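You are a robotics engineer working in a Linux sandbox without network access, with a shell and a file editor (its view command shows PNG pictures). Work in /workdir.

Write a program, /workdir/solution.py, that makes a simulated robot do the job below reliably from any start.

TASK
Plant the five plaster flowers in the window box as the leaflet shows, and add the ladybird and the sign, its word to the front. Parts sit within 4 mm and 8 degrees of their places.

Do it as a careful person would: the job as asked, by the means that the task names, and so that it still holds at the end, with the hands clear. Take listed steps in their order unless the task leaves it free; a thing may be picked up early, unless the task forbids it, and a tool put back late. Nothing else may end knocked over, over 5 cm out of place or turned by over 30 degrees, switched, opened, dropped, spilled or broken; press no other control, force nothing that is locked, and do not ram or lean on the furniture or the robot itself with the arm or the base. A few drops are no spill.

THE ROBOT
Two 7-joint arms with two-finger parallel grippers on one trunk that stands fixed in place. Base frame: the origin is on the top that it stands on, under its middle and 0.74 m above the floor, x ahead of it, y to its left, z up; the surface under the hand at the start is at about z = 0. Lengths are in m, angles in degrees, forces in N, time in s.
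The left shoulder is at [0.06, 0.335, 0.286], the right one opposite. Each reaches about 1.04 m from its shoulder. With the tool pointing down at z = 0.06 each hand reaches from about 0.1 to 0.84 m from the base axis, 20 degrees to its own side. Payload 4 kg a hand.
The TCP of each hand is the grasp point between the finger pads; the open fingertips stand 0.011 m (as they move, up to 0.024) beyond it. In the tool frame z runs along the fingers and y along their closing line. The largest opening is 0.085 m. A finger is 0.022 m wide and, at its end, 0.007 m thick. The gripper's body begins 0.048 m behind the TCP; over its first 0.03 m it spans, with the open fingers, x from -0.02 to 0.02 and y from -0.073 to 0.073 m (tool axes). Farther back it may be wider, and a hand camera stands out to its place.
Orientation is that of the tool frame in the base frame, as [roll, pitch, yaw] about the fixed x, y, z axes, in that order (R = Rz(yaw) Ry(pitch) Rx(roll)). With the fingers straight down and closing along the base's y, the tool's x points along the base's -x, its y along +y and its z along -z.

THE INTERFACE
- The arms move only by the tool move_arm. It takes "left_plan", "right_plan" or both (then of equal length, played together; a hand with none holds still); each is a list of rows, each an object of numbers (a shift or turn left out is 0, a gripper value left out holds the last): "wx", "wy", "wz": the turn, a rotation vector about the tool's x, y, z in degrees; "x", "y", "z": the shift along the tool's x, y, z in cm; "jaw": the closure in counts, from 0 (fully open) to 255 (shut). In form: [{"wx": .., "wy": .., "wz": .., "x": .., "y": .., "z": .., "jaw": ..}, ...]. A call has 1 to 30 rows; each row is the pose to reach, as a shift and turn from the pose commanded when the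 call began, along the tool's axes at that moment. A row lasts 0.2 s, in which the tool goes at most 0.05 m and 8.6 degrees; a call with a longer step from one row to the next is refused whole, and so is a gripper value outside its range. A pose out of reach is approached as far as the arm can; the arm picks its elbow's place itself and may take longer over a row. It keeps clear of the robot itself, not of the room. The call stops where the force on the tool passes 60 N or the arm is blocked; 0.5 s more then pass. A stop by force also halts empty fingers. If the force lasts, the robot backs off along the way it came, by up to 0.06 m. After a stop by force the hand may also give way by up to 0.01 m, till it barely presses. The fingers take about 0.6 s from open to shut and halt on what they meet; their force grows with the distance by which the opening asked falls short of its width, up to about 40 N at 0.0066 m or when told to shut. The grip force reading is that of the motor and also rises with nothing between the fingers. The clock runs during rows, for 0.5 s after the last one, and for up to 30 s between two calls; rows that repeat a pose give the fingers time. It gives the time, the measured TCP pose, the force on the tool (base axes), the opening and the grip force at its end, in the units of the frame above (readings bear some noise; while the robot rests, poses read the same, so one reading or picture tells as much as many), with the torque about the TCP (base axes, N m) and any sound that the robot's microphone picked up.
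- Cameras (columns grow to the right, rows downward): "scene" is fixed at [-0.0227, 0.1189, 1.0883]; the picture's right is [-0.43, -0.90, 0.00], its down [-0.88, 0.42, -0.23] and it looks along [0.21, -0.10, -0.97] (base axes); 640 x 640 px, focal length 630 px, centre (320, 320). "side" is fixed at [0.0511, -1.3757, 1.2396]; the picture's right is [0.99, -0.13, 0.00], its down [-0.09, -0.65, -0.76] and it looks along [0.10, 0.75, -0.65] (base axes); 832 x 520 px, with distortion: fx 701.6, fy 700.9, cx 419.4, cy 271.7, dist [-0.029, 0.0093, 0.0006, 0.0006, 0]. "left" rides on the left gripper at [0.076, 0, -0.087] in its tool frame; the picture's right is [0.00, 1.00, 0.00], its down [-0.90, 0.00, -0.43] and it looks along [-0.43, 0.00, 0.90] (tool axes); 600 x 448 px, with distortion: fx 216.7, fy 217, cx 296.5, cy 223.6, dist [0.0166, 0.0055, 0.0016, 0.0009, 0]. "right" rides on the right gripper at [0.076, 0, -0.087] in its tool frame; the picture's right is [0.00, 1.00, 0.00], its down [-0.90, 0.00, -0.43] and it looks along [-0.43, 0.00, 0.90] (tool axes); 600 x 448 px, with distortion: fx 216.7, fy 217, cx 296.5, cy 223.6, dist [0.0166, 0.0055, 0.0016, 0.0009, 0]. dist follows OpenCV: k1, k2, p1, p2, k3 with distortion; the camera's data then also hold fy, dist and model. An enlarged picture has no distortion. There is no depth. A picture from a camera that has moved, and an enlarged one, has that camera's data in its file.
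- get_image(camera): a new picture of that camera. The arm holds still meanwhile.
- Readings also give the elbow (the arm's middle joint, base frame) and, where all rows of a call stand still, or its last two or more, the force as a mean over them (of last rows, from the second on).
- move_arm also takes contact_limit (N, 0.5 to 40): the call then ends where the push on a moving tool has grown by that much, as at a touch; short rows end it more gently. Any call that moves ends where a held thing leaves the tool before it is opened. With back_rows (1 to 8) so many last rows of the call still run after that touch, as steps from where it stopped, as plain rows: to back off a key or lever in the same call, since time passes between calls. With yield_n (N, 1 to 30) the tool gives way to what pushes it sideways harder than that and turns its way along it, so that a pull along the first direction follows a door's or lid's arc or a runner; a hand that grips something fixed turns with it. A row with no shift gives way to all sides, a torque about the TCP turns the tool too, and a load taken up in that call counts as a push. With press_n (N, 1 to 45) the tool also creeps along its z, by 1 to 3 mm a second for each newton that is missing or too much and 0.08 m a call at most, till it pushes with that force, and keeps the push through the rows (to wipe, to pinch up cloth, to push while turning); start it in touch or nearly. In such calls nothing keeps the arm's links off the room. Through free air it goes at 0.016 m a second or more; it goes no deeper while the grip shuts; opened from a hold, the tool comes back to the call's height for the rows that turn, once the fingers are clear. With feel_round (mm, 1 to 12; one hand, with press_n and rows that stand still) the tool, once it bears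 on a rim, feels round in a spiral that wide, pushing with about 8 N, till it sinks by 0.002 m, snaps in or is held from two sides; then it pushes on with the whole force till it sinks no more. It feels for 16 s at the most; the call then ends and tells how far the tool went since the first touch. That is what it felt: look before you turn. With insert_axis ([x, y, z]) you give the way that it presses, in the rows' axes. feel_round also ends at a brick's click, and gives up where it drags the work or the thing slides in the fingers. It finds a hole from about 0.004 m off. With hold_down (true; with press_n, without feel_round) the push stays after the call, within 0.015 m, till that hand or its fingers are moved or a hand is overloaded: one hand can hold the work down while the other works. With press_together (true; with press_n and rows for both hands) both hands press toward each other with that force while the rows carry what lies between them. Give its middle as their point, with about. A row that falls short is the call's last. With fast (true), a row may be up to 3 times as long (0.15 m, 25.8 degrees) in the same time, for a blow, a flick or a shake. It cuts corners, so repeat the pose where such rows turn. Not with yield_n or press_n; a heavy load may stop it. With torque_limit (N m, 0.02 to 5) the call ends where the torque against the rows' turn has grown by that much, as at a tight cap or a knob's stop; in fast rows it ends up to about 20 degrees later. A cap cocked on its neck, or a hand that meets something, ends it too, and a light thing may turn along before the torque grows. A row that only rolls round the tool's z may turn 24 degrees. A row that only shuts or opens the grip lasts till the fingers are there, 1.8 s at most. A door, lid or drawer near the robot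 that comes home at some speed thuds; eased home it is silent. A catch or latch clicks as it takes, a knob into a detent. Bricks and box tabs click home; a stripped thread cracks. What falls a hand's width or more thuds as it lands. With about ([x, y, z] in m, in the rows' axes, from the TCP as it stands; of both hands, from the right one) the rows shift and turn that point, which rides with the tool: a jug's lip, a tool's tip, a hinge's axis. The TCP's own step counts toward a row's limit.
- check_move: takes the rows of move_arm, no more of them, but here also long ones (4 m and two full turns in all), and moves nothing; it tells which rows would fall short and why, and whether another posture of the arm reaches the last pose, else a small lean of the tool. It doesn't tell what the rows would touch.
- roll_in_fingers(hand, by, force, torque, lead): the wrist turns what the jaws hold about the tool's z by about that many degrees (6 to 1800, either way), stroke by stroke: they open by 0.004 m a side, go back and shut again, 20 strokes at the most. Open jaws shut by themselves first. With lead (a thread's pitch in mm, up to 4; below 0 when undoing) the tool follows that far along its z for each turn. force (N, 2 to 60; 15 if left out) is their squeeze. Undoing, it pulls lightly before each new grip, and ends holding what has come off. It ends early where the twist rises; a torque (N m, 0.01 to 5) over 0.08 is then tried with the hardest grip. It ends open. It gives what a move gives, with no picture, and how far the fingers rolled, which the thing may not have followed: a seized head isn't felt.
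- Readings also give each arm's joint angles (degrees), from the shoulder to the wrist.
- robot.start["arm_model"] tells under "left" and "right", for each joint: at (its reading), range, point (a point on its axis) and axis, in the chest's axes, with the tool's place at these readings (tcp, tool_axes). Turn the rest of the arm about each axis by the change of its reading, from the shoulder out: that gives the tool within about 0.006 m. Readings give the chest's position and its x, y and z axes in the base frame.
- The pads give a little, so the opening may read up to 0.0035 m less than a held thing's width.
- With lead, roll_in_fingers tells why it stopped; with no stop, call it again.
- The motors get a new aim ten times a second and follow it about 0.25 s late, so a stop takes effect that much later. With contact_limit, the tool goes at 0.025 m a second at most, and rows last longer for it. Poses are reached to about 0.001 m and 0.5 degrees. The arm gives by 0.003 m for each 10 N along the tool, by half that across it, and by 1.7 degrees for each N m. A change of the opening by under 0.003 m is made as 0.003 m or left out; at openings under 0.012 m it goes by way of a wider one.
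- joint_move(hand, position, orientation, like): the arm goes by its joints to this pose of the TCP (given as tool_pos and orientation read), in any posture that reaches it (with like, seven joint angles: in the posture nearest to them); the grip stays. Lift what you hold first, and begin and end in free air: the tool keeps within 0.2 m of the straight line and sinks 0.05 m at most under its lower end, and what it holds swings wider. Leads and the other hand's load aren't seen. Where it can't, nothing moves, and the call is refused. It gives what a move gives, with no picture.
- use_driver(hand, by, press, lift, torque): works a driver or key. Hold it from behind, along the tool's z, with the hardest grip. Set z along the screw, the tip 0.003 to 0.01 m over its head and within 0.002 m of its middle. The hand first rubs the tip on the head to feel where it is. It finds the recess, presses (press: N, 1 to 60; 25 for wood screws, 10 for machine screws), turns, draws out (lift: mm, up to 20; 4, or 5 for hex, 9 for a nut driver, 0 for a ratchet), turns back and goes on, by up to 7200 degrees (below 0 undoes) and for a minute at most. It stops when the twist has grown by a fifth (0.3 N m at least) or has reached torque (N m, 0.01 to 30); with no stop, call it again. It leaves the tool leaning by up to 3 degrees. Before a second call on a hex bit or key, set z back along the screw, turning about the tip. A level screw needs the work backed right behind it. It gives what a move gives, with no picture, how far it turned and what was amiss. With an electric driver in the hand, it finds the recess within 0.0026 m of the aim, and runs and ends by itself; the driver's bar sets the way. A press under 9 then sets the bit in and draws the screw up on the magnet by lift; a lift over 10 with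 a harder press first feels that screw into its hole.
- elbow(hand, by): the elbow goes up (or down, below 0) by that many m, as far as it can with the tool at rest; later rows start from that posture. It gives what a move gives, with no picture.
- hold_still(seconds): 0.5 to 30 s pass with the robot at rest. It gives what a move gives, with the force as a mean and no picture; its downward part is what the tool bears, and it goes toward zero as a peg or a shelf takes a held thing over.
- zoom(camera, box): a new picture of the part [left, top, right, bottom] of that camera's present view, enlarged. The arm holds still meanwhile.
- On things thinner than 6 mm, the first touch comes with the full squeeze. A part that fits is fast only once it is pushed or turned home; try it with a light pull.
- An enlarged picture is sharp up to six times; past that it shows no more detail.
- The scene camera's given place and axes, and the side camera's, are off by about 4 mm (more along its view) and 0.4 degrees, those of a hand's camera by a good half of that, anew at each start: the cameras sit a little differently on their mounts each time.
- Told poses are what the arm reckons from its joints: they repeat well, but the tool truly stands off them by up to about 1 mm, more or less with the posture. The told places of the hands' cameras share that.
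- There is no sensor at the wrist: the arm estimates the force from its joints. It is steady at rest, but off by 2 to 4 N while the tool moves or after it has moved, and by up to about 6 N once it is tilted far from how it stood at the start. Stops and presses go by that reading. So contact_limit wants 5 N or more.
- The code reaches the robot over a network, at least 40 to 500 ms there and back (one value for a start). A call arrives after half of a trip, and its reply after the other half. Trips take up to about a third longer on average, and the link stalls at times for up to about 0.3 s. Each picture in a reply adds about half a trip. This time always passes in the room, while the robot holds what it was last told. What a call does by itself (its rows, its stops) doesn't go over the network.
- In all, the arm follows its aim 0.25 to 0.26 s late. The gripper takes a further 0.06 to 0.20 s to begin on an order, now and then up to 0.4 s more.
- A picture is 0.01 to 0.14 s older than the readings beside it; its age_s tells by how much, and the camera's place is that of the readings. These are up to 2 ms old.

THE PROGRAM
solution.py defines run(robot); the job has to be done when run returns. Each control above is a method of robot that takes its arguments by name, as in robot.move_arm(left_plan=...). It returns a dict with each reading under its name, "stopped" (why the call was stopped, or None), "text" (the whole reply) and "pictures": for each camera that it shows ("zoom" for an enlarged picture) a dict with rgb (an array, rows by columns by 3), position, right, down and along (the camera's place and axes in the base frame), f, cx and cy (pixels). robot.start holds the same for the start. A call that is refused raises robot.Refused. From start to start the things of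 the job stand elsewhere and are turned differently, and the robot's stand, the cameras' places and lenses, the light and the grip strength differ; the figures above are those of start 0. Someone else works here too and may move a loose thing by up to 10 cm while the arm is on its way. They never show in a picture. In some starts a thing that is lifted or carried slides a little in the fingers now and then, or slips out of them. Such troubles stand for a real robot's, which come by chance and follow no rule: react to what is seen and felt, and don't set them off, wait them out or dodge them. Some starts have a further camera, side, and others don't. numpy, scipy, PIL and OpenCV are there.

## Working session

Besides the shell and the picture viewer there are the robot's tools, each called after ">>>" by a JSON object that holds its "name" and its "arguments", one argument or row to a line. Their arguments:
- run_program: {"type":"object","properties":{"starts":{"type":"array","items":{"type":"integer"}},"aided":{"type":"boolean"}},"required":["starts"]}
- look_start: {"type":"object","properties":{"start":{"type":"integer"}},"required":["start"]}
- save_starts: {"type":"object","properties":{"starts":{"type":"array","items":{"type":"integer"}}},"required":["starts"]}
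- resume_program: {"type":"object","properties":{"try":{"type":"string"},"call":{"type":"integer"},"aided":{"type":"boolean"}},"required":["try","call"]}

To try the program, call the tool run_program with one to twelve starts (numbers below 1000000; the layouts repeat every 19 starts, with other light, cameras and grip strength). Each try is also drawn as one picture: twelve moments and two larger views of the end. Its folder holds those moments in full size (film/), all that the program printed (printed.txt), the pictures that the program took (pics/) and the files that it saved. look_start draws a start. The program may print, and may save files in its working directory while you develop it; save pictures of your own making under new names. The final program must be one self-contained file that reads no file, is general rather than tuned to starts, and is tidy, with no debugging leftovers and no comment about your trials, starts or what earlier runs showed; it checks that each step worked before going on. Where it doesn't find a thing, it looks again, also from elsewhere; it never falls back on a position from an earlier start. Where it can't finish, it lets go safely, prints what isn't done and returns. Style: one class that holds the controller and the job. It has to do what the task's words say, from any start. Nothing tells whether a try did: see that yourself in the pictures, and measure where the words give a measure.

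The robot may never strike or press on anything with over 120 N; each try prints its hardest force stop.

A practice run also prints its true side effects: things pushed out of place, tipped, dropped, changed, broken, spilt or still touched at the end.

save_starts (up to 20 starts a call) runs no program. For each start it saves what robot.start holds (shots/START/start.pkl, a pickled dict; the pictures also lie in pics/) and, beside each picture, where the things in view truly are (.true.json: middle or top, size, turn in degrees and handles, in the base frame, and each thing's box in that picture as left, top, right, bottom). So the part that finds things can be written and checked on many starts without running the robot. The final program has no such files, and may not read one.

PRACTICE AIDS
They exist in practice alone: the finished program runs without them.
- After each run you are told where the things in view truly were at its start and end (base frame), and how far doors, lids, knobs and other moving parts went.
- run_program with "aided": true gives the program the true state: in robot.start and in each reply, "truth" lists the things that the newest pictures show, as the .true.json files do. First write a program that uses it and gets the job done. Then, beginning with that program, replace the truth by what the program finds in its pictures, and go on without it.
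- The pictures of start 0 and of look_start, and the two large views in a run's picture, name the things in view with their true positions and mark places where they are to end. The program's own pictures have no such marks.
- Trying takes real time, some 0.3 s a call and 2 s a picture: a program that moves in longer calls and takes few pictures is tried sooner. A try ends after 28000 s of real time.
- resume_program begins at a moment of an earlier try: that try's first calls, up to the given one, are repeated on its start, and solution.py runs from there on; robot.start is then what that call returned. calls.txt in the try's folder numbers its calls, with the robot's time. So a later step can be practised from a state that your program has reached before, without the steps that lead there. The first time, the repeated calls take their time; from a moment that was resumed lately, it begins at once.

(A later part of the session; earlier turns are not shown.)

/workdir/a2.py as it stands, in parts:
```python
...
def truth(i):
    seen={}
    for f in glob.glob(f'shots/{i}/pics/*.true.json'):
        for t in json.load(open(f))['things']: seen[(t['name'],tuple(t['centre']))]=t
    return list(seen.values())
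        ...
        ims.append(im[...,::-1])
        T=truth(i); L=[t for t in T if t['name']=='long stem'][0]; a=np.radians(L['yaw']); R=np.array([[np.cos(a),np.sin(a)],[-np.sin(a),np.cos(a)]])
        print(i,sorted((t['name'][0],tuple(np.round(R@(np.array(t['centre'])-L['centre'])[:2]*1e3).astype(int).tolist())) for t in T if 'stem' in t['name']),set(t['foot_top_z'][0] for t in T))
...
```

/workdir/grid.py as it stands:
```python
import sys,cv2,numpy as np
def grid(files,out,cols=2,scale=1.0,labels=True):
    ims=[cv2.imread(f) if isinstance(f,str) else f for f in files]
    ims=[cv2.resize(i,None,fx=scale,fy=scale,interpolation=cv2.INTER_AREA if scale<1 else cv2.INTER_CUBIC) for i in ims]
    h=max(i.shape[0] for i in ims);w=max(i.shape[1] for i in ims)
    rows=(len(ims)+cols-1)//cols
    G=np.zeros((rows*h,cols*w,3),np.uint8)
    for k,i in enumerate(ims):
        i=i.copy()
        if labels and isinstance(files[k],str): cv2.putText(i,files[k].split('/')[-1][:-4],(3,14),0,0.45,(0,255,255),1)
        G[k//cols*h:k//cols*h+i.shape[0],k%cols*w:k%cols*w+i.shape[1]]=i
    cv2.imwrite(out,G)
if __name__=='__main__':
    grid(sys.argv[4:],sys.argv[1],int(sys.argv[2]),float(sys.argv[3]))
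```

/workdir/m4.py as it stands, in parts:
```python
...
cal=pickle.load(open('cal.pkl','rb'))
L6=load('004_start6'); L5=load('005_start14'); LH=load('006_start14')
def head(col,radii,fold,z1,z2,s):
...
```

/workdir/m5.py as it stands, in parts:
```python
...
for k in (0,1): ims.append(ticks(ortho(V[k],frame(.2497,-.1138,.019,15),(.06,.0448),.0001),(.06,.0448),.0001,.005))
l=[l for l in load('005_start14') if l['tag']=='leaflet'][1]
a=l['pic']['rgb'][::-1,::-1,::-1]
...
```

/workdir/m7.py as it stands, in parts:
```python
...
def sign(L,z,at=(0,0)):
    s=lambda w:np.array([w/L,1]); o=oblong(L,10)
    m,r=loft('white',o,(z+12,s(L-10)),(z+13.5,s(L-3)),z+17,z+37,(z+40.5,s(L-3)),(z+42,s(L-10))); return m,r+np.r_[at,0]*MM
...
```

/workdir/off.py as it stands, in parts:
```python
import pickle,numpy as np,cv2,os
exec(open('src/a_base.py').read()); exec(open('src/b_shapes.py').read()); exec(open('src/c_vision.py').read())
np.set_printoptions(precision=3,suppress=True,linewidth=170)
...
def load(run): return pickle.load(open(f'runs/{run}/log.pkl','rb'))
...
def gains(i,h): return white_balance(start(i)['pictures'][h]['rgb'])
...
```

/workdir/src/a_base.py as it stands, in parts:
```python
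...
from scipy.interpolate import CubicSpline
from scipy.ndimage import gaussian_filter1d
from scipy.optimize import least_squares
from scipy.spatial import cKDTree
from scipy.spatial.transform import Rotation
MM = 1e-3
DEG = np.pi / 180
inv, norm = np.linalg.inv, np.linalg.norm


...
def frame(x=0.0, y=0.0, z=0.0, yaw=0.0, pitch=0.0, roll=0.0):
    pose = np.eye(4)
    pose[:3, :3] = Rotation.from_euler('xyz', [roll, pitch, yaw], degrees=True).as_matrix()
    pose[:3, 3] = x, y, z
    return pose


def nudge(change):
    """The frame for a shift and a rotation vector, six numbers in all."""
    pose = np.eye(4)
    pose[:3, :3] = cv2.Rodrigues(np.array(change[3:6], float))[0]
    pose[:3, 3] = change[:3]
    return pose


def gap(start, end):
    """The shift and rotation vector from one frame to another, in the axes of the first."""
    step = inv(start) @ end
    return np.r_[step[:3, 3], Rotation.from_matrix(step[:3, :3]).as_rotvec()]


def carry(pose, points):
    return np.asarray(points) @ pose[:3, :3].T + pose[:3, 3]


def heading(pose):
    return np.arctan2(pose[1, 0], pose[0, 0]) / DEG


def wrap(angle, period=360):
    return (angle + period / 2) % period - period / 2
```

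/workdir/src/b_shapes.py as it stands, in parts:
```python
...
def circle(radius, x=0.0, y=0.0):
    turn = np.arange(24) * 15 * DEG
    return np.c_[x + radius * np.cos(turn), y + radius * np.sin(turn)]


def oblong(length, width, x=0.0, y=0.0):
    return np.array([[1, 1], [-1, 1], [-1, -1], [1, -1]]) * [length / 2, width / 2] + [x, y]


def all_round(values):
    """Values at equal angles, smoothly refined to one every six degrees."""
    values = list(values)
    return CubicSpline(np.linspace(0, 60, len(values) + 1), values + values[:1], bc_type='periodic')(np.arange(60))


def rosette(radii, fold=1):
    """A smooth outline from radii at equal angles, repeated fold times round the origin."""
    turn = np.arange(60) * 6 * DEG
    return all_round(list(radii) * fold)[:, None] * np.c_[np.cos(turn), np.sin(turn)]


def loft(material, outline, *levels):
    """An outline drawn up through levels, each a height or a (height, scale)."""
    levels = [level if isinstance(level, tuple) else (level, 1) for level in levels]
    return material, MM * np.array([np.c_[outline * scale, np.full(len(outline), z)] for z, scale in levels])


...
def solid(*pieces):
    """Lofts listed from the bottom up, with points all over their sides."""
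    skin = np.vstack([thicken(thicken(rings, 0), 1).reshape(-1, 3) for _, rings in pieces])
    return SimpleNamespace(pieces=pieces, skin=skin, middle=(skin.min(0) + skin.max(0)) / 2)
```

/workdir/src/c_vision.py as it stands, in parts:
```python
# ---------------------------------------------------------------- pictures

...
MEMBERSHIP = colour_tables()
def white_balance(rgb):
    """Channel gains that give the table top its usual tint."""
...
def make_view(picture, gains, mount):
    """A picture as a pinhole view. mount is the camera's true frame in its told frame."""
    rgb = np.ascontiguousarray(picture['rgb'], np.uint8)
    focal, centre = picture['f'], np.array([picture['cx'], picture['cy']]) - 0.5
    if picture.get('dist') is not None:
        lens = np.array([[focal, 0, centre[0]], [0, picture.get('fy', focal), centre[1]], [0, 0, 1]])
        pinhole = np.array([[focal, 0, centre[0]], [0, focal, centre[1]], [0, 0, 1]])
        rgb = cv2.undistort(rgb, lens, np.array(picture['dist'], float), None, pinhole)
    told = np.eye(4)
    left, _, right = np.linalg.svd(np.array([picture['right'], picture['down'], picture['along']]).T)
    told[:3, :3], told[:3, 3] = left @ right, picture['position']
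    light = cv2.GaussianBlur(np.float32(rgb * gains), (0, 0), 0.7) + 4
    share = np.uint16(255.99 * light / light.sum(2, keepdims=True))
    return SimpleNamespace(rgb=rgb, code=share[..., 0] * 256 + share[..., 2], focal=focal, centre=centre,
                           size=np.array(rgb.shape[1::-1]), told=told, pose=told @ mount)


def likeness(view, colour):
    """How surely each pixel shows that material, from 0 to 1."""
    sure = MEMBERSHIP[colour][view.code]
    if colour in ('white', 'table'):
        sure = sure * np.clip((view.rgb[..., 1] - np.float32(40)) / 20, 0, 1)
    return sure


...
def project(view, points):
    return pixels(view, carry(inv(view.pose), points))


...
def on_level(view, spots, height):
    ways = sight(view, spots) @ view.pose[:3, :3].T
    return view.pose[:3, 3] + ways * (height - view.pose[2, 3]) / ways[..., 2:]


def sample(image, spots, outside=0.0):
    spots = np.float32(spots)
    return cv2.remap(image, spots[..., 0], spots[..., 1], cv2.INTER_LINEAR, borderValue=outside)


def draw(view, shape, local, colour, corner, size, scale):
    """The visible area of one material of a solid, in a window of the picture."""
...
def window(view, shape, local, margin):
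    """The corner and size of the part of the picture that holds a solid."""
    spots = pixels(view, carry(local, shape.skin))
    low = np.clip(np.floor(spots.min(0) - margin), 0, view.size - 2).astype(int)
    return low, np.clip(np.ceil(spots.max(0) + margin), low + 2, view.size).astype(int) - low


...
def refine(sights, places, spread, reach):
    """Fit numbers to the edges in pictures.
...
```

```bash
cd /workdir && cat >> src/b_shapes.py <<'E'
def moved(shape, pose):
    """The pieces of a solid, set at a pose."""
    return [(material, carry(pose, rings)) for material, rings in shape.pieces]


def kind(name, colour, fold, pivot, reach, *pieces):
    """A sort of part. It looks the same fold times in a turn, and is gripped at the height pivot
    with the fingertips reaching that much farther."""
    return SimpleNamespace(name=name, colour=colour, fold=fold, pivot=pivot * MM, reach=reach * MM, shape=solid(*pieces))


def head(name, colour, fold, radii, *levels):
    return kind(name, colour, fold, 16, 9, loft('green', circle(12.4), (0, .92), 1, 11),
                loft(colour, rosette(radii, fold), 11, *levels))


def stem(name, length):
    return kind(name, 'green', 24, length - 13, 15, loft('green', circle(5), (0, .8), 1, 42.3),
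                loft('green', circle(8), 42.3, 52.3), loft('green', circle(5), 52.3, length - 1, (length, .8)))


DAISY = [21.0, 20.8, 20.2, 18.3, 16.0, 15.0, 16.0, 18.3, 20.2, 20.8]
YELLOW = head('yellow daisy', 'yellow', 6, DAISY, 19, (21.7, .843))
PINK = head('pink daisy', 'pink', 6, DAISY, 19, (21.7, .843))
STAR = head('blue star', 'blue', 5, [15.0, 16.5, 19.2, 21.7, 19.2, 16.5, 15.0, 14.0, 13.5, 13.3, 13.5, 14.0], 20, (21.3, .927))
ROSE = head('red rose', 'red', 1,
            [18.1, 17.5, 17.2, 17.5, 18.3, 19.6, 21.0, 21.6, 21.6, 20.8, 19.3, 16.6, 15.2, 17.1, 19.6,
             20.7, 21.4, 21.3, 20.5, 19.4, 18.3, 17.6, 17.2, 17.4, 18.1, 19.5, 21.3, 21.7, 20.6, 19.3], 19.5, (20.5, .97))
BUD_TOP = all_round([23.9, 21.7, 22.8, 22.3, 21.4, 23.4, 21.7, 21.1, 22.2, 23.3])
BUD = head('purple bud', 'purple', 1,
           [17.9, 18.0, 18.4, 19.1, 20.2, 21.4, 22.0, 20.8, 19.4, 18.5, 18.1, 18.1, 18.6, 19.5, 20.6,
            21.7, 22.0, 21.2, 19.3, 17.1, 15.1, 14.6, 15.6, 19.8, 23.9, 22.1, 20.1, 19.4, 19.0, 18.1], BUD_TOP - 1, (BUD_TOP, .97))
SHORT, MEDIUM, LONG = stem('short stem', 88), stem('medium stem', 114), stem('long stem', 140)
BLADE = np.array([[8, 5], [11, 6.9], [15, 8], [19, 7.8], [23, 6.2], [26, 3.5], [28.2, 0]])
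BLADE = np.vstack([BLADE, BLADE[-2::-1] * [1, -1]])
LEAF = kind('leaf pair', 'green', 2, 8.5, 5.5, loft('green', circle(10.5), (0, .9), 1, 12.4, (13, .95)),
            loft('green', BLADE, 6.7, 11.1), loft('green', -BLADE, 6.7, 11.1))
SHELL = rosette([15.4, 15.7, 16.4, 16.9, 17.5, 17.0, 17.0, 18.1, 17.1, 16.2, 15.3, 15.2, 15.5, 16.0, 16.5, 16.9, 16.3, 15.7, 15.4, 15.2])
DOTS = [(2.3, -6.2, 5.3), (2.6, -6.8, -3.8), (2.6, 0.5, -8.3), (2.1, 5.6, 6.7), (2.1, 6.0, -1.2)]
LADYBIRD = kind('ladybird', 'red', 1, 10, 6, loft('black', SHELL, 0, 7), loft('red', SHELL, 7, 13, (15.3, .955), (18.5, .7)),
                *[loft('black', circle(*dot), 19.3) for dot in DOTS])
SIGN = kind('sign', 'white', 1, 29, 10, loft('white', oblong(50, 10), 0, 12),
            loft('white', oblong(63.5, 10), (12, (.843, 1)), (13.5, (.953, 1)), 17, 37, (40.5, (.953, 1)), (42, (.843, 1))))

ROW = [-120, -60, 0, 60, 120]
PLANTER = solid(loft('clay', oblong(299, 110.6), 0, 40.5), loft('soil', oblong(289, 100.6), 40),
                loft('clay', oblong(53.3, 13.5, -60, -35.7), 40),
                *[loft('ring', circle(11.15, x, 22), 40) for x in ROW], *[loft('hole', circle(6.6, x, 22), 40) for x in ROW])
PEG = solid(loft('white', circle(5), 0, 5, (6, .8)))
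RACK = solid(loft('wood', oblong(140, 200), 0, 35))
POST = solid(loft('metal', circle(50), 0, 50), loft('metal', circle(32), 50, 80), loft('metal', oblong(180, 70, -20), 80, 100))

# What stands in the rack, and where.
BAYS = [(kind, frame(x * MM, y * MM, z * MM)) for kind, x, y, z in [
    (LONG, -35, 72, 8), (MEDIUM, -35, 22, 8), (MEDIUM, 35, 72, 8), (SHORT, 35, 22, 8), (SHORT, 0, -23.3, 8), (SIGN, 0, -73.5, 23)]]


def leaflet():
    """The steps in their order: the part, its place in the planter, how deep it goes in or on, and the stem it goes on."""
    def step(kind, x, y, z, depth, yaw=0, host=None):
        return SimpleNamespace(kind=kind, place=frame(x * MM, y * MM, z * MM, yaw), depth=depth * MM, host=host, part=None)

    lengths, heads = [88, 114, 140, 114, 88], [YELLOW, BUD, ROSE, STAR, PINK]
    stems = [step(kind, x, 22, 8, 32) for kind, x in zip([SHORT, MEDIUM, LONG, MEDIUM, SHORT], ROW)]
    return [step(LADYBIRD, 87.8, -29.6, 40, 6), step(SIGN, -60, -35.7, 28, 12), *[stems[k] for k in (2, 1, 3, 0, 4)],
            *[step(LEAF, ROW[k], 22, 60.3, lengths[k] - 52.3, 35, stems[k]) for k in (2, 1, 3, 0, 4)],
            *[step(heads[k], ROW[k], 22, lengths[k] - 3, 11, 0, stems[k]) for k in (0, 4, 1, 3, 2)]]


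E
python - <<'E'
import re
s=open('/workdir/src/c_vision.py').read()
s=s.replace("""size=np.array(rgb.shape[1::-1]), told=told, pose=told @ mount)""","""size=np.array(rgb.shape[1::-1]), told=told, pose=told @ mount, sure={})""")
s=s.replace('''    sure = MEMBERSHIP[colour][view.code]
    if colour in ('white', 'table'):
        sure = sure * np.clip((view.rgb[..., 1] - np.float32(40)) / 20, 0, 1)
    return sure
''','''    if colour not in view.sure:
        view.sure[colour] = MEMBERSHIP[colour][view.code]
        if colour in ('white', 'table'):
            view.sure[colour] *= np.clip((view.rgb[..., 1] - np.float32(40)) / 20, 0, 1)
    return view.sure[colour]
''')
s=s.rstrip('\n')+'''


def fit(view, shape, colours, pose, spread, reach, about=None):
    """A solid's pose from its edges, and the confirmed share of them. spread is in the axes of about."""
    about = pose if about is None else about
    seen, rest = inv(view.pose) @ about, inv(about) @ pose
    change, shares = refine([(view, shape, colour) for colour in colours],
                            lambda values: [seen @ nudge(values) @ rest] * len(colours), spread, reach)
    return about @ nudge(change) @ rest, max(shares)


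def in_sight(view, shape, pose):
    """The share of a solid that lies within the picture."""
    spots = project(view, carry(pose, shape.skin))
    return ((spots > 2) & (spots < view.size - 3)).all(1).mean()


def overlap(view, shape, colours, pose, reach):
    """Slide a solid's outline over a picture by up to reach: how well it covers its colours at best, and its pose there."""
    local, middle = inv(view.pose) @ pose, carry(pose, shape.middle)
    distance = carry(local, shape.middle)[2]
    if distance < 0.03 or in_sight(view, shape, pose) < 0.3:
        return 0.0, pose
    size = window(view, shape, local, 2)[1]
    scale = min(2, 90 / size.max())
    halo, slack = int(0.2 * size.min() * scale) + 2, int(reach * view.focal / distance * scale)
    corner, size = window(view, shape, local, 2)
    corner, size, score = corner - halo / scale, size + 2 * halo / scale, 0
    for colour in colours:
        outline = draw(view, shape, local, colour, corner, size, scale)
        around = cv2.dilate(outline, cv2.getStructuringElement(cv2.MORPH_ELLIPSE, (2 * halo + 1,) * 2)) - outline
        area = cv2.warpAffine(likeness(view, colour), np.c_[np.eye(2) * scale, slack - corner * scale],
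                              (outline.shape[1] + 2 * slack, outline.shape[0] + 2 * slack))
        inside, outside = (cv2.matchTemplate(area, np.float32(mask), cv2.TM_CCORR) for mask in (outline, around))
        score = score + inside / (outline.sum() + outside + 1) / len(colours)
    _, best, _, spot = cv2.minMaxLoc(score)
    there = on_level(view, project(view, middle) + (np.array(spot) - slack) / scale, middle[2])
    return best, frame(*(there - middle)) @ pose


def recognise(view, shape, colours, pose, turns, reach):
    """Find a standing thing near a pose, turned by about one of turns: its pose, its overlap and the confirmed share of its edges."""
    def best_first(tries):
        return [pose for _, pose in sorted(tries, key=lambda found: -found[0])]

    span = np.ptp(shape.skin, axis=0).max()
    start = pose @ frame(*shape.middle * [1, 1, 0])
    tries = best_first(overlap(view, shape, colours, start @ frame(yaw=turn) @ inv(start) @ pose, reach) for turn in turns)
    results = []
    for pose in tries[:4]:
        pose = overlap(view, shape, colours, pose, span / 8)[1]
        pose, share = fit(view, shape, colours, pose, [.005, .005, 0, 0, 0, .15], 2 * MM + span / 50)
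        results.append((pose, overlap(view, shape, colours, pose, 0)[0], share))
    return max(results, key=lambda result: result[1] + result[2] / 2)


def patches(view, colour, height, least, most):
    """Patches of a colour whose area at that height lies within bounds: the middle of each, and how much table surrounds it."""
    count, labels, boxes, middles = cv2.connectedComponentsWithStats(np.uint8(likeness(view, colour) > 0.5))
    found = []
    for k in np.flatnonzero(boxes[1:, 4] > 20) + 1:
        middle, right, below = on_level(view, middles[k] + [[0, 0], [1, 0], [0, 1]], height)
        area = boxes[k, 4] * norm(np.cross(right - middle, below - middle))
        if least < area < most and carry(inv(view.pose), middle)[2] > 0 and norm(middle[:2] - [0.25, 0]) < 0.75:
            inner = cv2.dilate(np.uint8(labels == k), np.ones((5, 5)))
            found.append((middle, likeness(view, 'table')[cv2.dilate(inner, np.ones((7, 7))) > inner].mean()))
    return found


'''
open('/workdir/src/c_vision.py','w').write(s)
E
cat > t1.py <<'E'
from off import *
import time
from a2 import truth
exec(open('src/a_base.py').read()); exec(open('src/b_shapes.py').read()); exec(open('src/c_vision.py').read())
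for i in range(19):
    s=start(i); T=truth(i)
    P=[t for t in T if 'planter' in t['name']][0]; L=[t for t in T if t['name']=='long stem'][0]
    Rk=frame(*L['centre'][:2],0,L['yaw'])@frame(.035,-.072)
    rack=solid(*RACK.pieces,*[p for k,b in BAYS for p in moved(k.shape,b)])
    out=f'{i:2d} '
    t0=time.time()
    for name,shape,cols,tp,h in (('P',PLANTER,('soil','ring'),frame(*P['centre'][:2],0,P['yaw']),.04),('R',rack,('wood','green'),Rk,.035)):
        out+=' || '
        for c in s['pictures']:
            v=make_view(s['pictures'][c],white_balance(s['pictures'][c]['rgb']),np.eye(4))
            res=[recognise(v,shape,cols,frame(*m[:2]),range(0,360,8),.07) for m,sur in patches(v,cols[0],h,.006,.07)]
            if res:
                p,o,sh=max(res,key=lambda r:r[1]); g=gap(tp,p)
                out+=f'{c[:2]}{len(res)} {o:.2f} {sh:.2f} {norm(g[:2])*1e3:3.0f} {g[5]/DEG:4.0f} | '
            else: out+=f'{c[:2]} -- | '
    print(out,f'{time.time()-t0:.1f}')
E
python t1.py
```

```text
 0  || sc1 0.54 0.78   7   -0 | ri2 0.60 0.94   2    0 | le2 0.57 0.88   2    0 | si5 0.46 0.64  11    1 |  || sc1 0.55 0.72   7   -0 | ri1 0.53 0.74   1   -0 | le1 0.49 0.78   1   -1 | si1 0.44 0.55  11    0 |  9.2
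 1  || sc1 0.60 0.95   3    0 | ri3 0.63 0.65   4    0 | le2 0.22 0.07 609  106 | si2 0.56 0.92   6    0 |  || sc1 0.62 0.77   1    0 | ri -- | le -- | si1 0.46 0.60   9   -1 |  5.7
 2  || sc3 0.58 0.94   8    0 | ri3 0.59 0.69   2   -0 | le3 0.51 0.75   2   -0 | si4 0.57 0.91   3   -0 |  || sc1 0.61 0.77   9    1 | ri2 0.58 0.69   3    0 | le1 0.39 0.44   2   -1 | si1 0.51 0.62   2    0 |  13.9
 3  || sc1 0.58 0.91   4    0 | ri1 0.58 0.85   1    0 | le3 0.53 0.88   5    0 | si3 0.57 0.92   5    0 |  || sc1 0.61 0.78   5    0 | ri -- | le1 0.36 0.55  94 -179 | si1 0.45 0.70   6    1 |  8.2
 4  || sc2 0.57 0.92   2    0 | ri4 0.60 0.90   3    0 | le2 0.47 0.86   4    0 | si4 0.51 0.78  14    1 |  || sc1 0.58 0.77   3    0 | ri1 0.47 0.68   4    1 | le -- | si1 0.32 0.53  14    0 |  9.5
 5  || sc1 0.60 0.93   3    1 | ri1 0.62 0.94   2    0 | le -- | si2 0.25 0.22 444  -59 |  || sc1 0.60 0.78   3    1 | ri1 0.51 0.68   3    0 | le -- | si2 0.42 0.47  14    2 |  5.6
 6  || sc1 0.57 0.93   7    0 | ri1 0.58 0.59   1   -1 | le1 0.62 0.93   6    0 | si2 0.53 0.88   3    0 |  || sc1 0.60 0.76   6   -0 | ri2 0.26 0.44   2    0 | le1 0.56 0.75   4    0 | si1 0.55 0.74   6   -0 |  7.2
 7  || sc1 0.58 0.88   1    0 | ri1 0.62 0.91   2    0 | le1 0.63 0.88   2    0 | si3 0.57 0.92   8    0 |  || sc1 0.56 0.75   1    0 | ri1 0.23 0.53   4   -0 | le1 0.54 0.71   3    1 | si1 0.45 0.46  17    0 |  6.8
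 8  || sc1 0.59 0.94   3   -0 | ri2 0.60 0.85   3   -0 | le3 0.61 0.61   0   -0 | si6 0.53 0.88   2   -0 |  || sc1 0.60 0.76   2    0 | ri1 0.43 0.60   3    0 | le1 0.48 0.57   1    1 | si1 0.44 0.74   2   -0 |  11.1
 9  || sc1 0.57 0.80   2   -0 | ri3 0.60 0.94   2   -1 | le -- | si4 0.27 0.41  20   -0 |  || sc1 0.58 0.58   4    1 | ri1 0.44 0.58   1   -0 | le1 0.32 0.47  94 -180 | si3 0.28 0.34  83   -1 |  10.2
10  || sc1 0.59 0.92   7   -0 | ri3 0.62 0.92   2   -0 | le4 0.57 0.89   4   -0 | si5 0.58 0.93   6    0 |  || sc1 0.56 0.75   6    0 | ri1 0.48 0.67   2    0 | le1 0.43 0.78   2    1 | si1 0.53 0.70   9   -1 |  14.4
11  || sc4 0.55 0.95   4    1 | ri3 0.62 0.87   2    0 | le5 0.51 0.76   3    0 | si5 0.55 0.88   2    0 |  || sc1 0.60 0.79   4    1 | ri1 0.20 0.10  27  -76 | le1 0.39 0.64   2   -1 | si1 0.56 0.78   3   -0 |  12.3
12  || sc1 0.49 0.75   3    1 | ri1 0.62 0.91   2   -0 | le2 0.61 0.94   4    0 | si2 0.56 0.88   2    0 |  || sc1 0.42 0.68   1    0 | ri1 0.55 0.68   1   -0 | le1 0.52 0.76   1    1 | si1 0.46 0.61   2    0 |  8.0
13  || sc1 0.59 0.83   8   -0 | ri3 0.59 0.65   3   -1 | le3 0.60 0.87   1   -0 | si5 0.40 0.61  10    1 |  || sc1 0.58 0.69  10   -1 | ri -- | le1 0.51 0.69   0    1 | si2 0.45 0.58  16    1 |  10.5
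14  || sc1 0.33 0.46   3   -0 | ri4 0.61 0.94   3    0 | le1 0.30 0.37 117    0 | si5 0.48 0.72   9    1 |  || sc1 0.57 0.74   4   -1 | ri1 0.28 0.29  42  -84 | le1 0.49 0.49   2   -1 | si1 0.57 0.67  11   -2 |  11.2
15  || sc2 0.54 0.99   4    0 | ri3 0.60 0.80   3    0 | le2 0.43 0.51  59    0 | si5 0.52 0.68   5    0 |  || sc1 0.61 0.77   3   -0 | ri1 0.47 0.57   5   -0 | le1 0.50 0.59   1   -1 | si1 0.51 0.63   9    0 |  10.5
16  || sc1 0.61 0.88   5   -0 | ri1 0.59 0.86   3   -0 | le2 0.56 0.74   1    0 | si2 0.55 0.82   1   -0 |  || sc1 0.50 0.66   6    1 | ri1 0.32 0.52   5    0 | le1 0.48 0.79   2    1 | si1 0.52 0.68   5    0 |  6.4
17  || sc3 0.56 0.96   9   -1 | ri2 0.63 0.90   1   -1 | le3 0.39 0.74   3   -1 | si6 0.57 0.89   6   -0 |  || sc1 0.59 0.76   9   -1 | ri1 0.44 0.60   2   -1 | le1 0.39 0.54   3   -1 | si1 0.35 0.41   7   -1 |  12.2
18  || sc2 0.55 0.90   2   -1 | ri1 0.55 0.59   2   -1 | le2 0.52 0.81   3   -1 | si4 0.53 0.78   5   -0 |  || sc1 0.64 0.77   1   -1 | ri1 0.50 0.58   2   -0 | le1 0.39 0.44   3   -2 | si1 0.49 0.66   4   -0 |  9.3
```

```bash
cd /workdir && cat > t2.py <<'E'
from off import *
import time
cal=pickle.load(open('cal.pkl','rb'))
K={'yellow':YELLOW,'purple':BUD,'red':ROSE,'blue':STAR,'lady':LADYBIRD,'leaf':LEAF}
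ims=[]
for run,i in (('004_start6',6),('005_start14',14),('006_start14',14)):
  for n,l in enumerate(load(run)):
    tag=l['tag'].replace('_pre','')
    if tag not in K: continue
    h=l['hand']; v=make_view(l['pic'],gains(i,h),cal[i,h][0]); k=K[tag]
    ps=patches(v,k.colour,.012,2e-4,40e-4)
    if not ps: print(run,n,l['tag'],'none'); continue
    c=on_level(v,v.size/2,.012)
    m,sur=min(ps,key=lambda p:norm(p[0]-c))
    out=''
    for kk in ([k] if k.colour!='red' else [ROSE,LADYBIRD]):
        t=time.time(); p,o,sh=recognise(v,kk.shape,[kk.colour],frame(*m[:2]),np.arange(0,360/kk.fold,10),.015)
        out+=f' | {kk.name} {p[0,3]*1e3:.1f} {p[1,3]*1e3:.1f} {wrap(heading(p),360/kk.fold):.1f} o {o:.2f} s {sh:.2f} t {time.time()-t:.1f}'
    w=m-v.pose[:3,3]
    print(run[:3],n,l['tag'],f'ang {np.degrees(np.arccos(-w[2]/norm(w))):.0f} sur {sur:.2f}',out)
E
python t2.py
```

```text
004 13 yellow ang 0 sur 0.70  | yellow daisy 154.8 36.9 -16.6 o 0.90 s 1.00 t 0.2
004 14 yellow ang 31 sur 0.65  | yellow daisy 155.4 36.7 -16.6 o 0.90 s 1.00 t 0.2
004 15 yellow ang 30 sur 0.68  | yellow daisy 155.3 36.7 -16.7 o 0.90 s 1.00 t 0.2
004 16 yellow ang 30 sur 0.69  | yellow daisy 154.8 37.1 -16.6 o 0.90 s 1.00 t 0.2
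004 17 yellow ang 30 sur 0.65  | yellow daisy 154.3 36.8 -16.6 o 0.90 s 1.00 t 0.2
004 18 yellow ang 30 sur 0.69  | yellow daisy 154.4 36.3 -16.7 o 0.91 s 1.00 t 0.2
004 19 yellow ang 19 sur 0.74  | yellow daisy 154.6 36.7 -16.6 o 0.90 s 1.00 t 0.2
004 20 purple ang 2 sur 0.99  | purple bud 406.1 -195.5 172.6 o 0.97 s 1.00 t 0.4
004 21 purple ang 30 sur 0.89  | purple bud 405.9 -196.4 172.2 o 0.97 s 1.00 t 0.4
004 22 purple ang 31 sur 0.86  | purple bud 406.3 -195.9 172.7 o 0.97 s 0.99 t 0.4
004 23 purple ang 31 sur 0.77  | purple bud 406.2 -195.6 172.9 o 0.97 s 1.00 t 0.4
004 24 purple ang 31 sur 0.86  | purple bud 405.9 -195.2 172.8 o 0.97 s 1.00 t 0.4
004 25 purple ang 30 sur 0.98  | purple bud 405.4 -195.4 172.6 o 0.97 s 0.99 t 0.4
004 26 purple ang 18 sur 1.00  | purple bud 405.4 -195.6 172.8 o 0.97 s 1.00 t 0.4
004 27 red ang 1 sur 0.82  | red rose 220.2 -175.4 138.8 o 0.96 s 1.00 t 0.4 | ladybird 220.4 -171.6 57.6 o 0.60 s 0.18 t 0.4
004 28 red ang 27 sur 0.75  | red rose 220.4 -176.0 138.8 o 0.96 s 1.00 t 0.3 | ladybird 224.1 -173.9 -154.5 o 0.61 s 0.19 t 0.3
004 29 red ang 31 sur 0.72  | red rose 220.4 -175.8 138.8 o 0.96 s 1.00 t 0.3 | ladybird 215.7 -171.1 -36.5 o 0.61 s 0.21 t 0.3
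004 30 red ang 30 sur 0.72  | red rose 220.4 -175.2 138.7 o 0.95 s 1.00 t 0.3 | ladybird 216.3 -173.1 -41.5 o 0.62 s 0.28 t 0.3
004 31 red ang 30 sur 0.74  | red rose 220.0 -175.4 138.7 o 0.96 s 1.00 t 0.3 | ladybird 221.0 -174.4 59.8 o 0.63 s 0.16 t 0.3
004 32 red ang 27 sur 0.80  | red rose 219.6 -175.3 138.7 o 0.96 s 1.00 t 0.3 | ladybird 222.4 -171.8 55.9 o 0.63 s 0.19 t 0.3
004 33 red ang 19 sur 0.83  | red rose 220.0 -175.6 138.9 o 0.96 s 1.00 t 0.3 | ladybird 222.0 -170.9 55.6 o 0.61 s 0.19 t 0.3
004 34 blue ang 1 sur 0.99  | blue star 472.4 -317.5 -14.8 o 0.97 s 1.00 t 0.2
004 35 blue ang 30 sur 0.89  | blue star 471.9 -318.1 -15.0 o 0.96 s 1.00 t 0.2
004 36 blue ang 30 sur 0.83  | blue star 472.3 -317.9 -15.1 o 0.97 s 1.00 t 0.2
004 37 blue ang 30 sur 0.81  | blue star 472.7 -317.5 -14.9 o 0.96 s 1.00 t 0.2
004 38 blue ang 31 sur 0.83  | blue star 472.2 -317.1 -14.7 o 0.97 s 1.00 t 0.2
004 39 blue ang 31 sur 0.87  | blue star 471.8 -317.0 -14.7 o 0.97 s 1.00 t 0.2
004 40 blue ang 19 sur 0.95  | blue star 472.0 -317.4 -15.0 o 0.97 s 1.00 t 0.2
005 10 lady ang 3 sur 0.46  | red rose 254.2 -116.1 -172.8 o 0.54 s 0.38 t 0.3 | ladybird 250.1 -115.0 15.0 o 0.94 s 0.99 t 0.4
005 11 lady ang 30 sur 0.37  | red rose 255.4 -120.0 -173.4 o 0.56 s 0.36 t 0.4 | ladybird 250.1 -115.5 15.7 o 0.94 s 0.97 t 0.5
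005 12 lady ang 32 sur 0.38  | red rose 255.7 -112.4 -80.2 o 0.57 s 0.23 t 0.4 | ladybird 250.5 -115.3 15.5 o 0.94 s 0.97 t 0.5
005 13 lady ang 2 sur 0.51  | red rose 249.4 -110.0 -43.5 o 0.55 s 0.26 t 0.4 | ladybird 249.9 -114.7 14.9 o 0.94 s 0.99 t 0.5
005 14 lady ang 32 sur 0.34  | red rose 251.0 -107.0 -43.7 o 0.57 s 0.29 t 0.4 | ladybird 250.5 -114.8 15.1 o 0.94 s 0.99 t 0.5
005 15 lady ang 29 sur 0.31  | red rose 244.6 -111.8 41.4 o 0.57 s 0.26 t 0.4 | ladybird 249.7 -114.2 14.6 o 0.94 s 0.99 t 0.4
005 16 lady ang 28 sur 0.31  | red rose 245.6 -118.3 128.7 o 0.57 s 0.24 t 0.3 | ladybird 249.2 -114.8 14.8 o 0.94 s 0.97 t 0.5
005 17 leaf ang 2 sur 0.86  | leaf pair 421.3 -75.4 -30.0 o 0.92 s 1.00 t 0.2
005 18 leaf ang 30 sur 0.95  | leaf pair 420.9 -76.0 -30.1 o 0.96 s 1.00 t 0.2
005 19 leaf ang 30 sur 0.92  | leaf pair 421.5 -75.8 -30.1 o 0.96 s 1.00 t 0.2
005 20 leaf ang 2 sur 0.87  | leaf pair 421.6 -75.6 -30.0 o 0.91 s 1.00 t 0.1
005 21 leaf ang 30 sur 0.90  | leaf pair 421.6 -75.2 -30.1 o 0.95 s 1.00 t 0.1
005 22 leaf ang 30 sur 0.87  | leaf pair 421.1 -75.1 -30.1 o 0.95 s 1.00 t 0.2
005 23 leaf ang 30 sur 0.96  | leaf pair 420.9 -75.3 -30.1 o 0.94 s 1.00 t 0.2
006 13 leaf_pre ang 36 sur 0.66  | leaf pair 402.7 227.9 -64.4 o 0.96 s 1.00 t 0.2
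006 19 purple_pre ang 37 sur 0.91  | purple bud 422.0 79.3 -83.3 o 0.97 s 0.98 t 0.3
006 25 red_pre ang 37 sur 0.55  | red rose 429.4 13.2 44.1 o 0.96 s 1.00 t 0.3 | ladybird 437.0 17.8 -137.7 o 0.59 s 0.25 t 0.3
006 31 blue_pre ang 38 sur 0.80  | blue star 121.0 16.2 -1.8 o 0.95 s 1.00 t 0.1
006 37 yellow_pre ang 25 sur 0.71  | yellow daisy 65.0 136.1 12.5 o 0.90 s 1.00 t 0.1
006 43 lady_pre ang 36 sur 0.30  | red rose 253.8 -122.3 -175.8 o 0.53 s 0.29 t 0.3 | ladybird 248.5 -116.8 15.2 o 0.93 s 0.96 t 0.3
```

```bash
cd /workdir && python - <<'E'
s=open('src/c_vision.py').read()
s=s.replace('''            inner = cv2.dilate(np.uint8(labels == k), np.ones((5, 5)))
            found.append((middle, likeness(view, 'table')[cv2.dilate(inner, np.ones((7, 7))) > inner].mean()))
    return found
''','''            inner = cv2.dilate(np.uint8(labels == k), np.ones((7, 7)))
            found.append((middle, likeness(view, 'table')[cv2.dilate(inner, np.ones((7, 7))) > inner].mean()))
    return found


GRID = np.stack(np.meshgrid(np.arange(-0.12, 0.84, 0.008), np.arange(-0.72, 0.76, 0.008),
                            np.arange(0, 0.27, 0.015), indexing='ij'), -1)


def seen_through(views):
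    """Which points of GRID are known to be empty, because a camera sees the table through them."""
    empty = np.zeros(GRID.shape[:3], bool)
    for view in views:
        table = cv2.medianBlur(np.float32(likeness(view, 'table') > 0.7), 5)
        spots = np.clip(project(view, GRID), -9, 9999).reshape(len(GRID), -1, 2)
        empty |= sample(table, spots).reshape(empty.shape) > 0.9
    return empty


def table_ends(views):
    """The x and the y at which the table top ends, at the walls behind and on the left."""
    top = cv2.morphologyEx(np.uint8(seen_through(views)[..., 0]), cv2.MORPH_OPEN, np.ones((5, 5)))
    return GRID[top.sum(1) > 12][-1, 0, 0, 0], GRID[0, top.sum(0) > 12][-1, 0, 1]


def other_things(views, known):
    """Points on whatever else may stand on the table. It is taken to be low in front and to lean back, like the leaflet."""
    filled = ~seen_through(views)
    ground = filled[..., 0] & (cKDTree(known[:, :2]).query(GRID[:, :, 0, :2])[0] > 0.016)
    ground = cv2.morphologyEx(np.uint8(ground), cv2.MORPH_OPEN, np.ones((3, 3))) > 0
    x = GRID[:, :, 0, 0]
    behind = x - np.maximum.accumulate(np.where(ground, x[0], x))
    filled &= ground[..., None] & (GRID[..., 2] < 0.05 + 2.5 * behind[..., None])
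    return GRID[filled & ~binary_erosion(filled, border_value=1)]
''')
open('src/c_vision.py','w').write(s)
s=open('src/a_base.py').read()
s=s.replace("from scipy.ndimage import gaussian_filter1d\nfrom scipy.optimize import least_squares\n","from scipy.ndimage import binary_erosion, gaussian_filter1d\n")
s=s.replace('''def heading(pose):''','''def raised(pose, height):
    return frame(z=height) @ pose


def heading(pose):''')
open('src/a_base.py','w').write(s)
E
cat > src/d_arm.py <<'E'
# ---------------------------------------------------------------- the arms

def chain(model, angles):
    """For rows of joint angles: the frames of the tool, and the points and axes of the joints."""
    pose, points, axes = np.tile(model.chest, (len(angles), 1, 1)), [], []
    for point, axis, turn in zip(model.point, model.axis, (angles - model.at).T):
        points.append(pose[:, :3, :3] @ point + pose[:, :3, 3])
        axes.append(pose[:, :3, :3] @ axis)
        step = np.tile(np.eye(4), (len(angles), 1, 1))
        step[:, :3, :3] = Rotation.from_rotvec(turn[:, None] * axis, degrees=True).as_matrix()
        step[:, :3, 3] = point - step[:, :3, :3] @ point
        pose = pose @ step
    return pose @ model.tool, np.stack(points, 1), np.stack(axes, 1)


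def follow(model, angles, goals, swivel=True):
    """Joint angles that bring the tool to the goals by the shortest way, and what each posture costs (inf if it won't do)."""
    angles, going = np.array(angles, float), np.arange(len(goals))
    for _ in range(25):
        tools, points, axes = chain(model, angles[going])
        miss = np.c_[goals[going, :3, 3] - tools[:, :3, 3],
                     Rotation.from_matrix(goals[going, :3, :3] @ tools[:, :3, :3].transpose(0, 2, 1)).as_rotvec()]
        slopes = np.concatenate([np.cross(axes, tools[:, None, :3, 3] - points), axes], 2)
        slopes[:, 2] *= swivel
        step = (slopes @ np.linalg.solve(slopes.transpose(0, 2, 1) @ slopes + 1e-4 * np.eye(6), miss[..., None]))[..., 0]
        angles[going] += step / np.maximum(1, abs(step).max(1, keepdims=True) / 0.25) / DEG
        going = going[norm(miss, axis=1) > 0.001]
        if not len(going):
            break
    margin = np.minimum(angles - model.range[:, 0] - [0, 0, 130, 15, 50, 0, 0], model.range[:, 1] - angles - [0, 0, 130, 0, 50, 0, 0])
    cost = np.where(margin.min(1) < 2.5, np.inf, (np.clip(1 - margin / 14, 0, 1) ** 2).sum(1) * 2)
    cost[going] = np.inf
    return angles, cost


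def upright_posture(model, goals):
    """Joint angles with the elbow straight up for each goal, and their costs."""
    wrist = goals[:, :3, 3] - 0.31 * goals[:, :3, 2] - model.point[0]
    bearing, yaw = np.arctan2(wrist[:, 1], wrist[:, 0]) / DEG, np.arctan2(goals[:, 1, 0], goals[:, 0, 0]) / DEG
    angles = np.tile([0.0, 25, 0, 100, 0, 55, 0], (len(goals), 1))
    angles[:, [0, 6]] = np.sign(model.axis[0, 2]) * np.c_[bearing, wrap(yaw - bearing)]
    return follow(model, wrap(follow(model, angles, goals, False)[0]), goals, False)


def balls(start, end, radius, count=8):
    """A rod as a row of balls (x, y, z, radius)."""
    return np.c_[np.linspace(start, end, count), np.full(count, radius)]


def arm_balls(model, angles):
    """Upper arm, forearm and hand, with some room to spare."""
    tools, points, _ = chain(model, np.array([angles], float))
    shoulder, elbow, wrist = points[0, [1, 3, 5]]
    return np.vstack([balls(shoulder, elbow, 0.07), balls(elbow, wrist, 0.065),
                      balls(wrist, carry(tools[0], [0, 0, -0.04]), 0.065), balls(*carry(tools[0], [[0, 0, -0.08], [0.05, 0, -0.11]]), 0.085, 2)])


def fingertip(width):
    """How far the fingertips stand beyond the TCP at an opening."""
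    return np.sqrt(0.05715 ** 2 - (width / 2 - 0.0049) ** 2) - 0.0325


def hand_boxes(width, load=None):
    """The half of the hand on its +y side as boxes (middle, half size): the finger first, the load last."""
    side, tip = width / 2 / MM, fingertip(width) / MM
    bounds = MM * np.array([
        [-11, side, tip - 38, 11, side + 12, tip], [-14, side, tip - 46, 14, side + 24, tip - 28],
        [-20, side, tip - 62, 20, side + 34, tip - 42], [-20, 14, -95, 20, 70, tip - 58], [-20, 0, -100, 20, 40, -47],
        [-55, 0, -122, 20, 18, -78], [20, 0, -116, 97, 20, -78], [-38, 0, -140, 38, 38, -95],
        [35, 0, -170, 78, 45, -135], [-47, 0, -360, 47, 47, -140]])
    if load is not None:
        bounds = np.vstack([bounds, np.r_[load.min(0) * [1, 0, 1], load[:, 0].max(), abs(load[:, 1]).max(), load[:, 2].max()]])
    return np.c_[bounds[:, 3:] + bounds[:, :3], bounds[:, 3:] - bounds[:, :3]] / 2


def farthest(tool, boxes, way):
    """How far the hand stands out in a direction of the base frame."""
    local = way @ tool[:3, :3]
    local[1] = abs(local[1])
    return way @ tool[:3, 3] + (boxes[:, :3] @ local + boxes[:, 3:] @ abs(local)).max()


def clearance(tool, boxes, things):
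    """The least distance from the hand to things given as balls, 20 mm at the most."""
    local = (things[:, :3] - tool[:3, 3]) @ tool[:3, :3]
    local[:, 1] = abs(local[:, 1])
    close = (np.maximum(local - (boxes[:, :3] + boxes[:, 3:]).max(0), (boxes[:, :3] - boxes[:, 3:]).min(0) - local).max(1)
             < things[:, 3] + 0.02)
    beyond = abs(local[close, None] - boxes[:, :3]) - boxes[:, 3:]
    return (norm(np.maximum(beyond, 0), axis=2) + np.minimum(beyond.max(2), 0) - things[close, 3:]).min(initial=0.02)


def at_cruise(tool, boxes):
    """The tool, raised so that hand and load pass over the flowers."""
    return raised(tool, max(0, CRUISE + farthest(tool, boxes, -UP)))


def make_grip(kind, pose, width, cost=0.0):
    """A way to hold a part: pose is the tool's frame in the part's."""
    return SimpleNamespace(pose=pose, width=width, cost=cost,
                           boxes=hand_boxes(width + SPARE, carry(inv(pose), kind.shape.skin)))


def grips(kind):
    """All grips in which the pads meet a part at opposite places, with the tool leaning by up to 45 degrees."""
    band = kind.shape.skin[kind.shape.skin[:, 2] > kind.pivot - kind.reach]
    found = []
    for turn in np.arange(0, 360 / kind.fold, 18 if kind.fold == 5 else 15):
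        x, y, _ = carry(frame(yaw=-turn), band).T
        x, y = x[abs(x) < 0.0115], y[abs(x) < 0.0115]
        width, (first, second) = np.ptp(y), (x[y > y.max() - 0.5 * MM], x[y < y.min() + 0.5 * MM])
        common = min(first.max(), second.max()) - max(first.min(), second.min())
        if common < -0.03 * width:
            continue
        for lean in (0, -15, 15, -30, 30, -45, 45):
            reach = min(kind.reach, (kind.pivot - 2.5 * MM - 0.011 * abs(np.sin(lean * DEG))) / np.cos(lean * DEG))
            pose = (frame(z=kind.pivot, yaw=turn) @ frame(y=(y.max() + y.min()) / 2, roll=180)
                    @ frame(pitch=lean) @ frame(z=reach - fingertip(width)))
            found.append(make_grip(kind, pose, width, (lean / 30) ** 2 + abs(lean) / 60 + 0.5 * max(0, 1 - common / 0.008)))
    return found


def alike(kind, pose):
    """All poses in which a part looks as it does in this one."""
    return [pose @ frame(yaw=turn) for turn in np.arange(kind.fold) * 360 / kind.fold]


E
python - <<'E'
s=open('/workdir/src/a_base.py').read()
s=s.replace("inv, norm = np.linalg.inv, np.linalg.norm\n","""UP = np.array([0.0, 0.0, 1.0])
HANDS = ('left', 'right')
CRUISE = 0.185    # the height at which hand and load pass over everything that is planted
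SPARE = 0.014     # how much wider than a part the jaws open
inv, norm = np.linalg.inv, np.linalg.norm
""")
open('/workdir/src/a_base.py','w').write(s)
s=open('/workdir/off.py').read()
s=s.replace("exec(open('src/c_vision.py').read())","exec(open('src/c_vision.py').read()); exec(open('src/d_arm.py').read())")
open('/workdir/off.py','w').write(s)
E
cat > t3.py <<'E'
from off import *
for k in (YELLOW,STAR,ROSE,BUD,LEAF,LADYBIRD,SIGN,LONG):
    print(k.name,[(round(heading(g.pose)),round(g.width*1e3,1),round(g.cost,2)) for g in grips(k)[::7]])
ims=[]
for i in range(19):
    s=start(i); V=[make_view(p,white_balance(p['rgb']),np.eye(4)) for p in s['pictures'].values()]
    e=seen_through(V); print(i,np.round(table_ends(V),3), np.round(table_ends(V[:3]),3), list(s['pictures']))
    im=np.uint8(255-(~e).sum(2)*(~e[...,0])*10-(~e[...,0])*50)[::-1,::-1]
    ims.append(cv2.cvtColor(cv2.resize(im,None,fx=2,fy=2,interpolation=0),cv2.COLOR_GRAY2BGR))
grid(ims,'v/a.png',4)
E
python t3.py | sed 's/np.float64//g'
```

```text
yellow daisy [(0, (38.4), 0.0), (30, (42.0), (0.23))]
blue star [(0, (38.3), (0.5)), (18, (41.3), (0.5)), (36, (38.3), (0.5)), (54, (41.3), (0.5))]
red rose [(0, (39.0), (0.22)), (15, (40.4), (0.46)), (30, (41.2), (0.22)), (75, (40.6), (0.23)), (90, (40.0), (0.34)), (105, (39.0), (0.24)), (120, (38.6), (0.22)), (135, (39.3), (0.21)), (150, (39.5), (0.22)), (165, (39.1), (0.09)), (180, (39.0), (0.22)), (-165, (40.4), (0.46)), (-150, (41.2), (0.22)), (-105, (40.6), (0.23)), (-90, (40.0), (0.34)), (-75, (39.0), (0.24)), (-60, (38.6), (0.22)), (-45, (39.3), (0.21)), (-30, (39.5), (0.22)), (-15, (39.1), (0.09))]
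purple bud [(0, (43.8), (0.54)), (30, (41.5), (0.42)), (60, (38.9), (0.09)), (75, (39.7), (0.26)), (90, (39.8), (0.21)), (105, (40.1), (0.21)), (120, (40.5), (0.21)), (135, (40.5), (0.34)), (150, (39.4), (0.57)), (180, (43.8), (0.54)), (-150, (41.5), (0.42)), (-120, (38.9), (0.09)), (-105, (39.7), (0.26)), (-90, (39.8), (0.21)), (-75, (40.1), (0.21)), (-60, (40.5), (0.21)), (-45, (40.5), (0.34)), (-30, (39.4), (0.57))]
leaf pair [(0, (21.0), (0.16)), (15, (21.0), (0.16)), (90, (56.4), (0.5)), (165, (21.0), (0.16))]
ladybird [(0, (34.0), (0.28)), (15, (33.8), (0.17)), (30, (34.0), (0.27)), (45, (33.5), (0.29)), (60, (32.5), (0.3)), (75, (31.5), (0.2)), (90, (30.9), (0.1)), (105, (30.9), (0.1)), (120, (31.7), (0.3)), (135, (32.5), (0.19)), (150, (33.5), (0.29)), (165, (34.1), (0.28)), (180, (34.0), (0.28)), (-165, (33.8), (0.17)), (-150, (34.0), (0.27)), (-135, (33.5), (0.29)), (-120, (32.5), (0.3)), (-105, (31.5), (0.2)), (-90, (30.9), (0.1)), (-75, (30.9), (0.1)), (-60, (31.7), (0.3)), (-45, (32.5), (0.19)), (-30, (33.5), (0.29)), (-15, (34.1), (0.28))]
sign [(0, (10.0), 0.0), (90, (63.5), 0.0), (180, (10.0), 0.0), (-90, (63.5), 0.0)]
long stem [(0, (10.0), (0.34))]
0 [0.752 0.432] [0.752 0.432] ['scene', 'right', 'left', 'side']
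1 [0.696 0.48 ] [0.696 0.472] ['scene', 'right', 'left', 'side']
2 [0.752 0.584] [0.752 0.584] ['scene', 'right', 'left', 'side']
3 [0.8   0.496] [0.744 0.424] ['scene', 'right', 'left', 'side']
4 [0.752 0.528] [0.752 0.528] ['scene', 'right', 'left', 'side']
5 [0.648 0.48 ] [0.648 0.48 ] ['scene', 'right', 'left', 'side']
6 [0.776 0.528] [0.776 0.528] ['scene', 'right', 'left', 'side']
7 [0.8   0.536] [0.8   0.528] ['scene', 'right', 'left', 'side']
8 [0.744 0.424] [0.744 0.424] ['scene', 'right', 'left', 'side']
9 [0.696 0.592] [0.696 0.584] ['scene', 'right', 'left', 'side']
10 [0.752 0.584] [0.752 0.576] ['scene', 'right', 'left', 'side']
11 [0.776 0.52 ] [0.776 0.52 ] ['scene', 'right', 'left', 'side']
12 [0.744 0.528] [0.744 0.528] ['scene', 'right', 'left', 'side']
13 [0.752 0.536] [0.744 0.528] ['scene', 'right', 'left', 'side']
14 [0.704 0.688] [0.704 0.68 ] ['scene', 'right', 'left', 'side']
15 [0.744 0.624] [0.744 0.624] ['scene', 'right', 'left', 'side']
16 [0.832 0.488] [0.832 0.48 ] ['scene', 'right', 'left', 'side']
17 [0.744 0.528] [0.744 0.52 ] ['scene', 'right', 'left', 'side']
18 [0.744 0.528] [0.744 0.528] ['scene', 'right', 'left', 'side']
```

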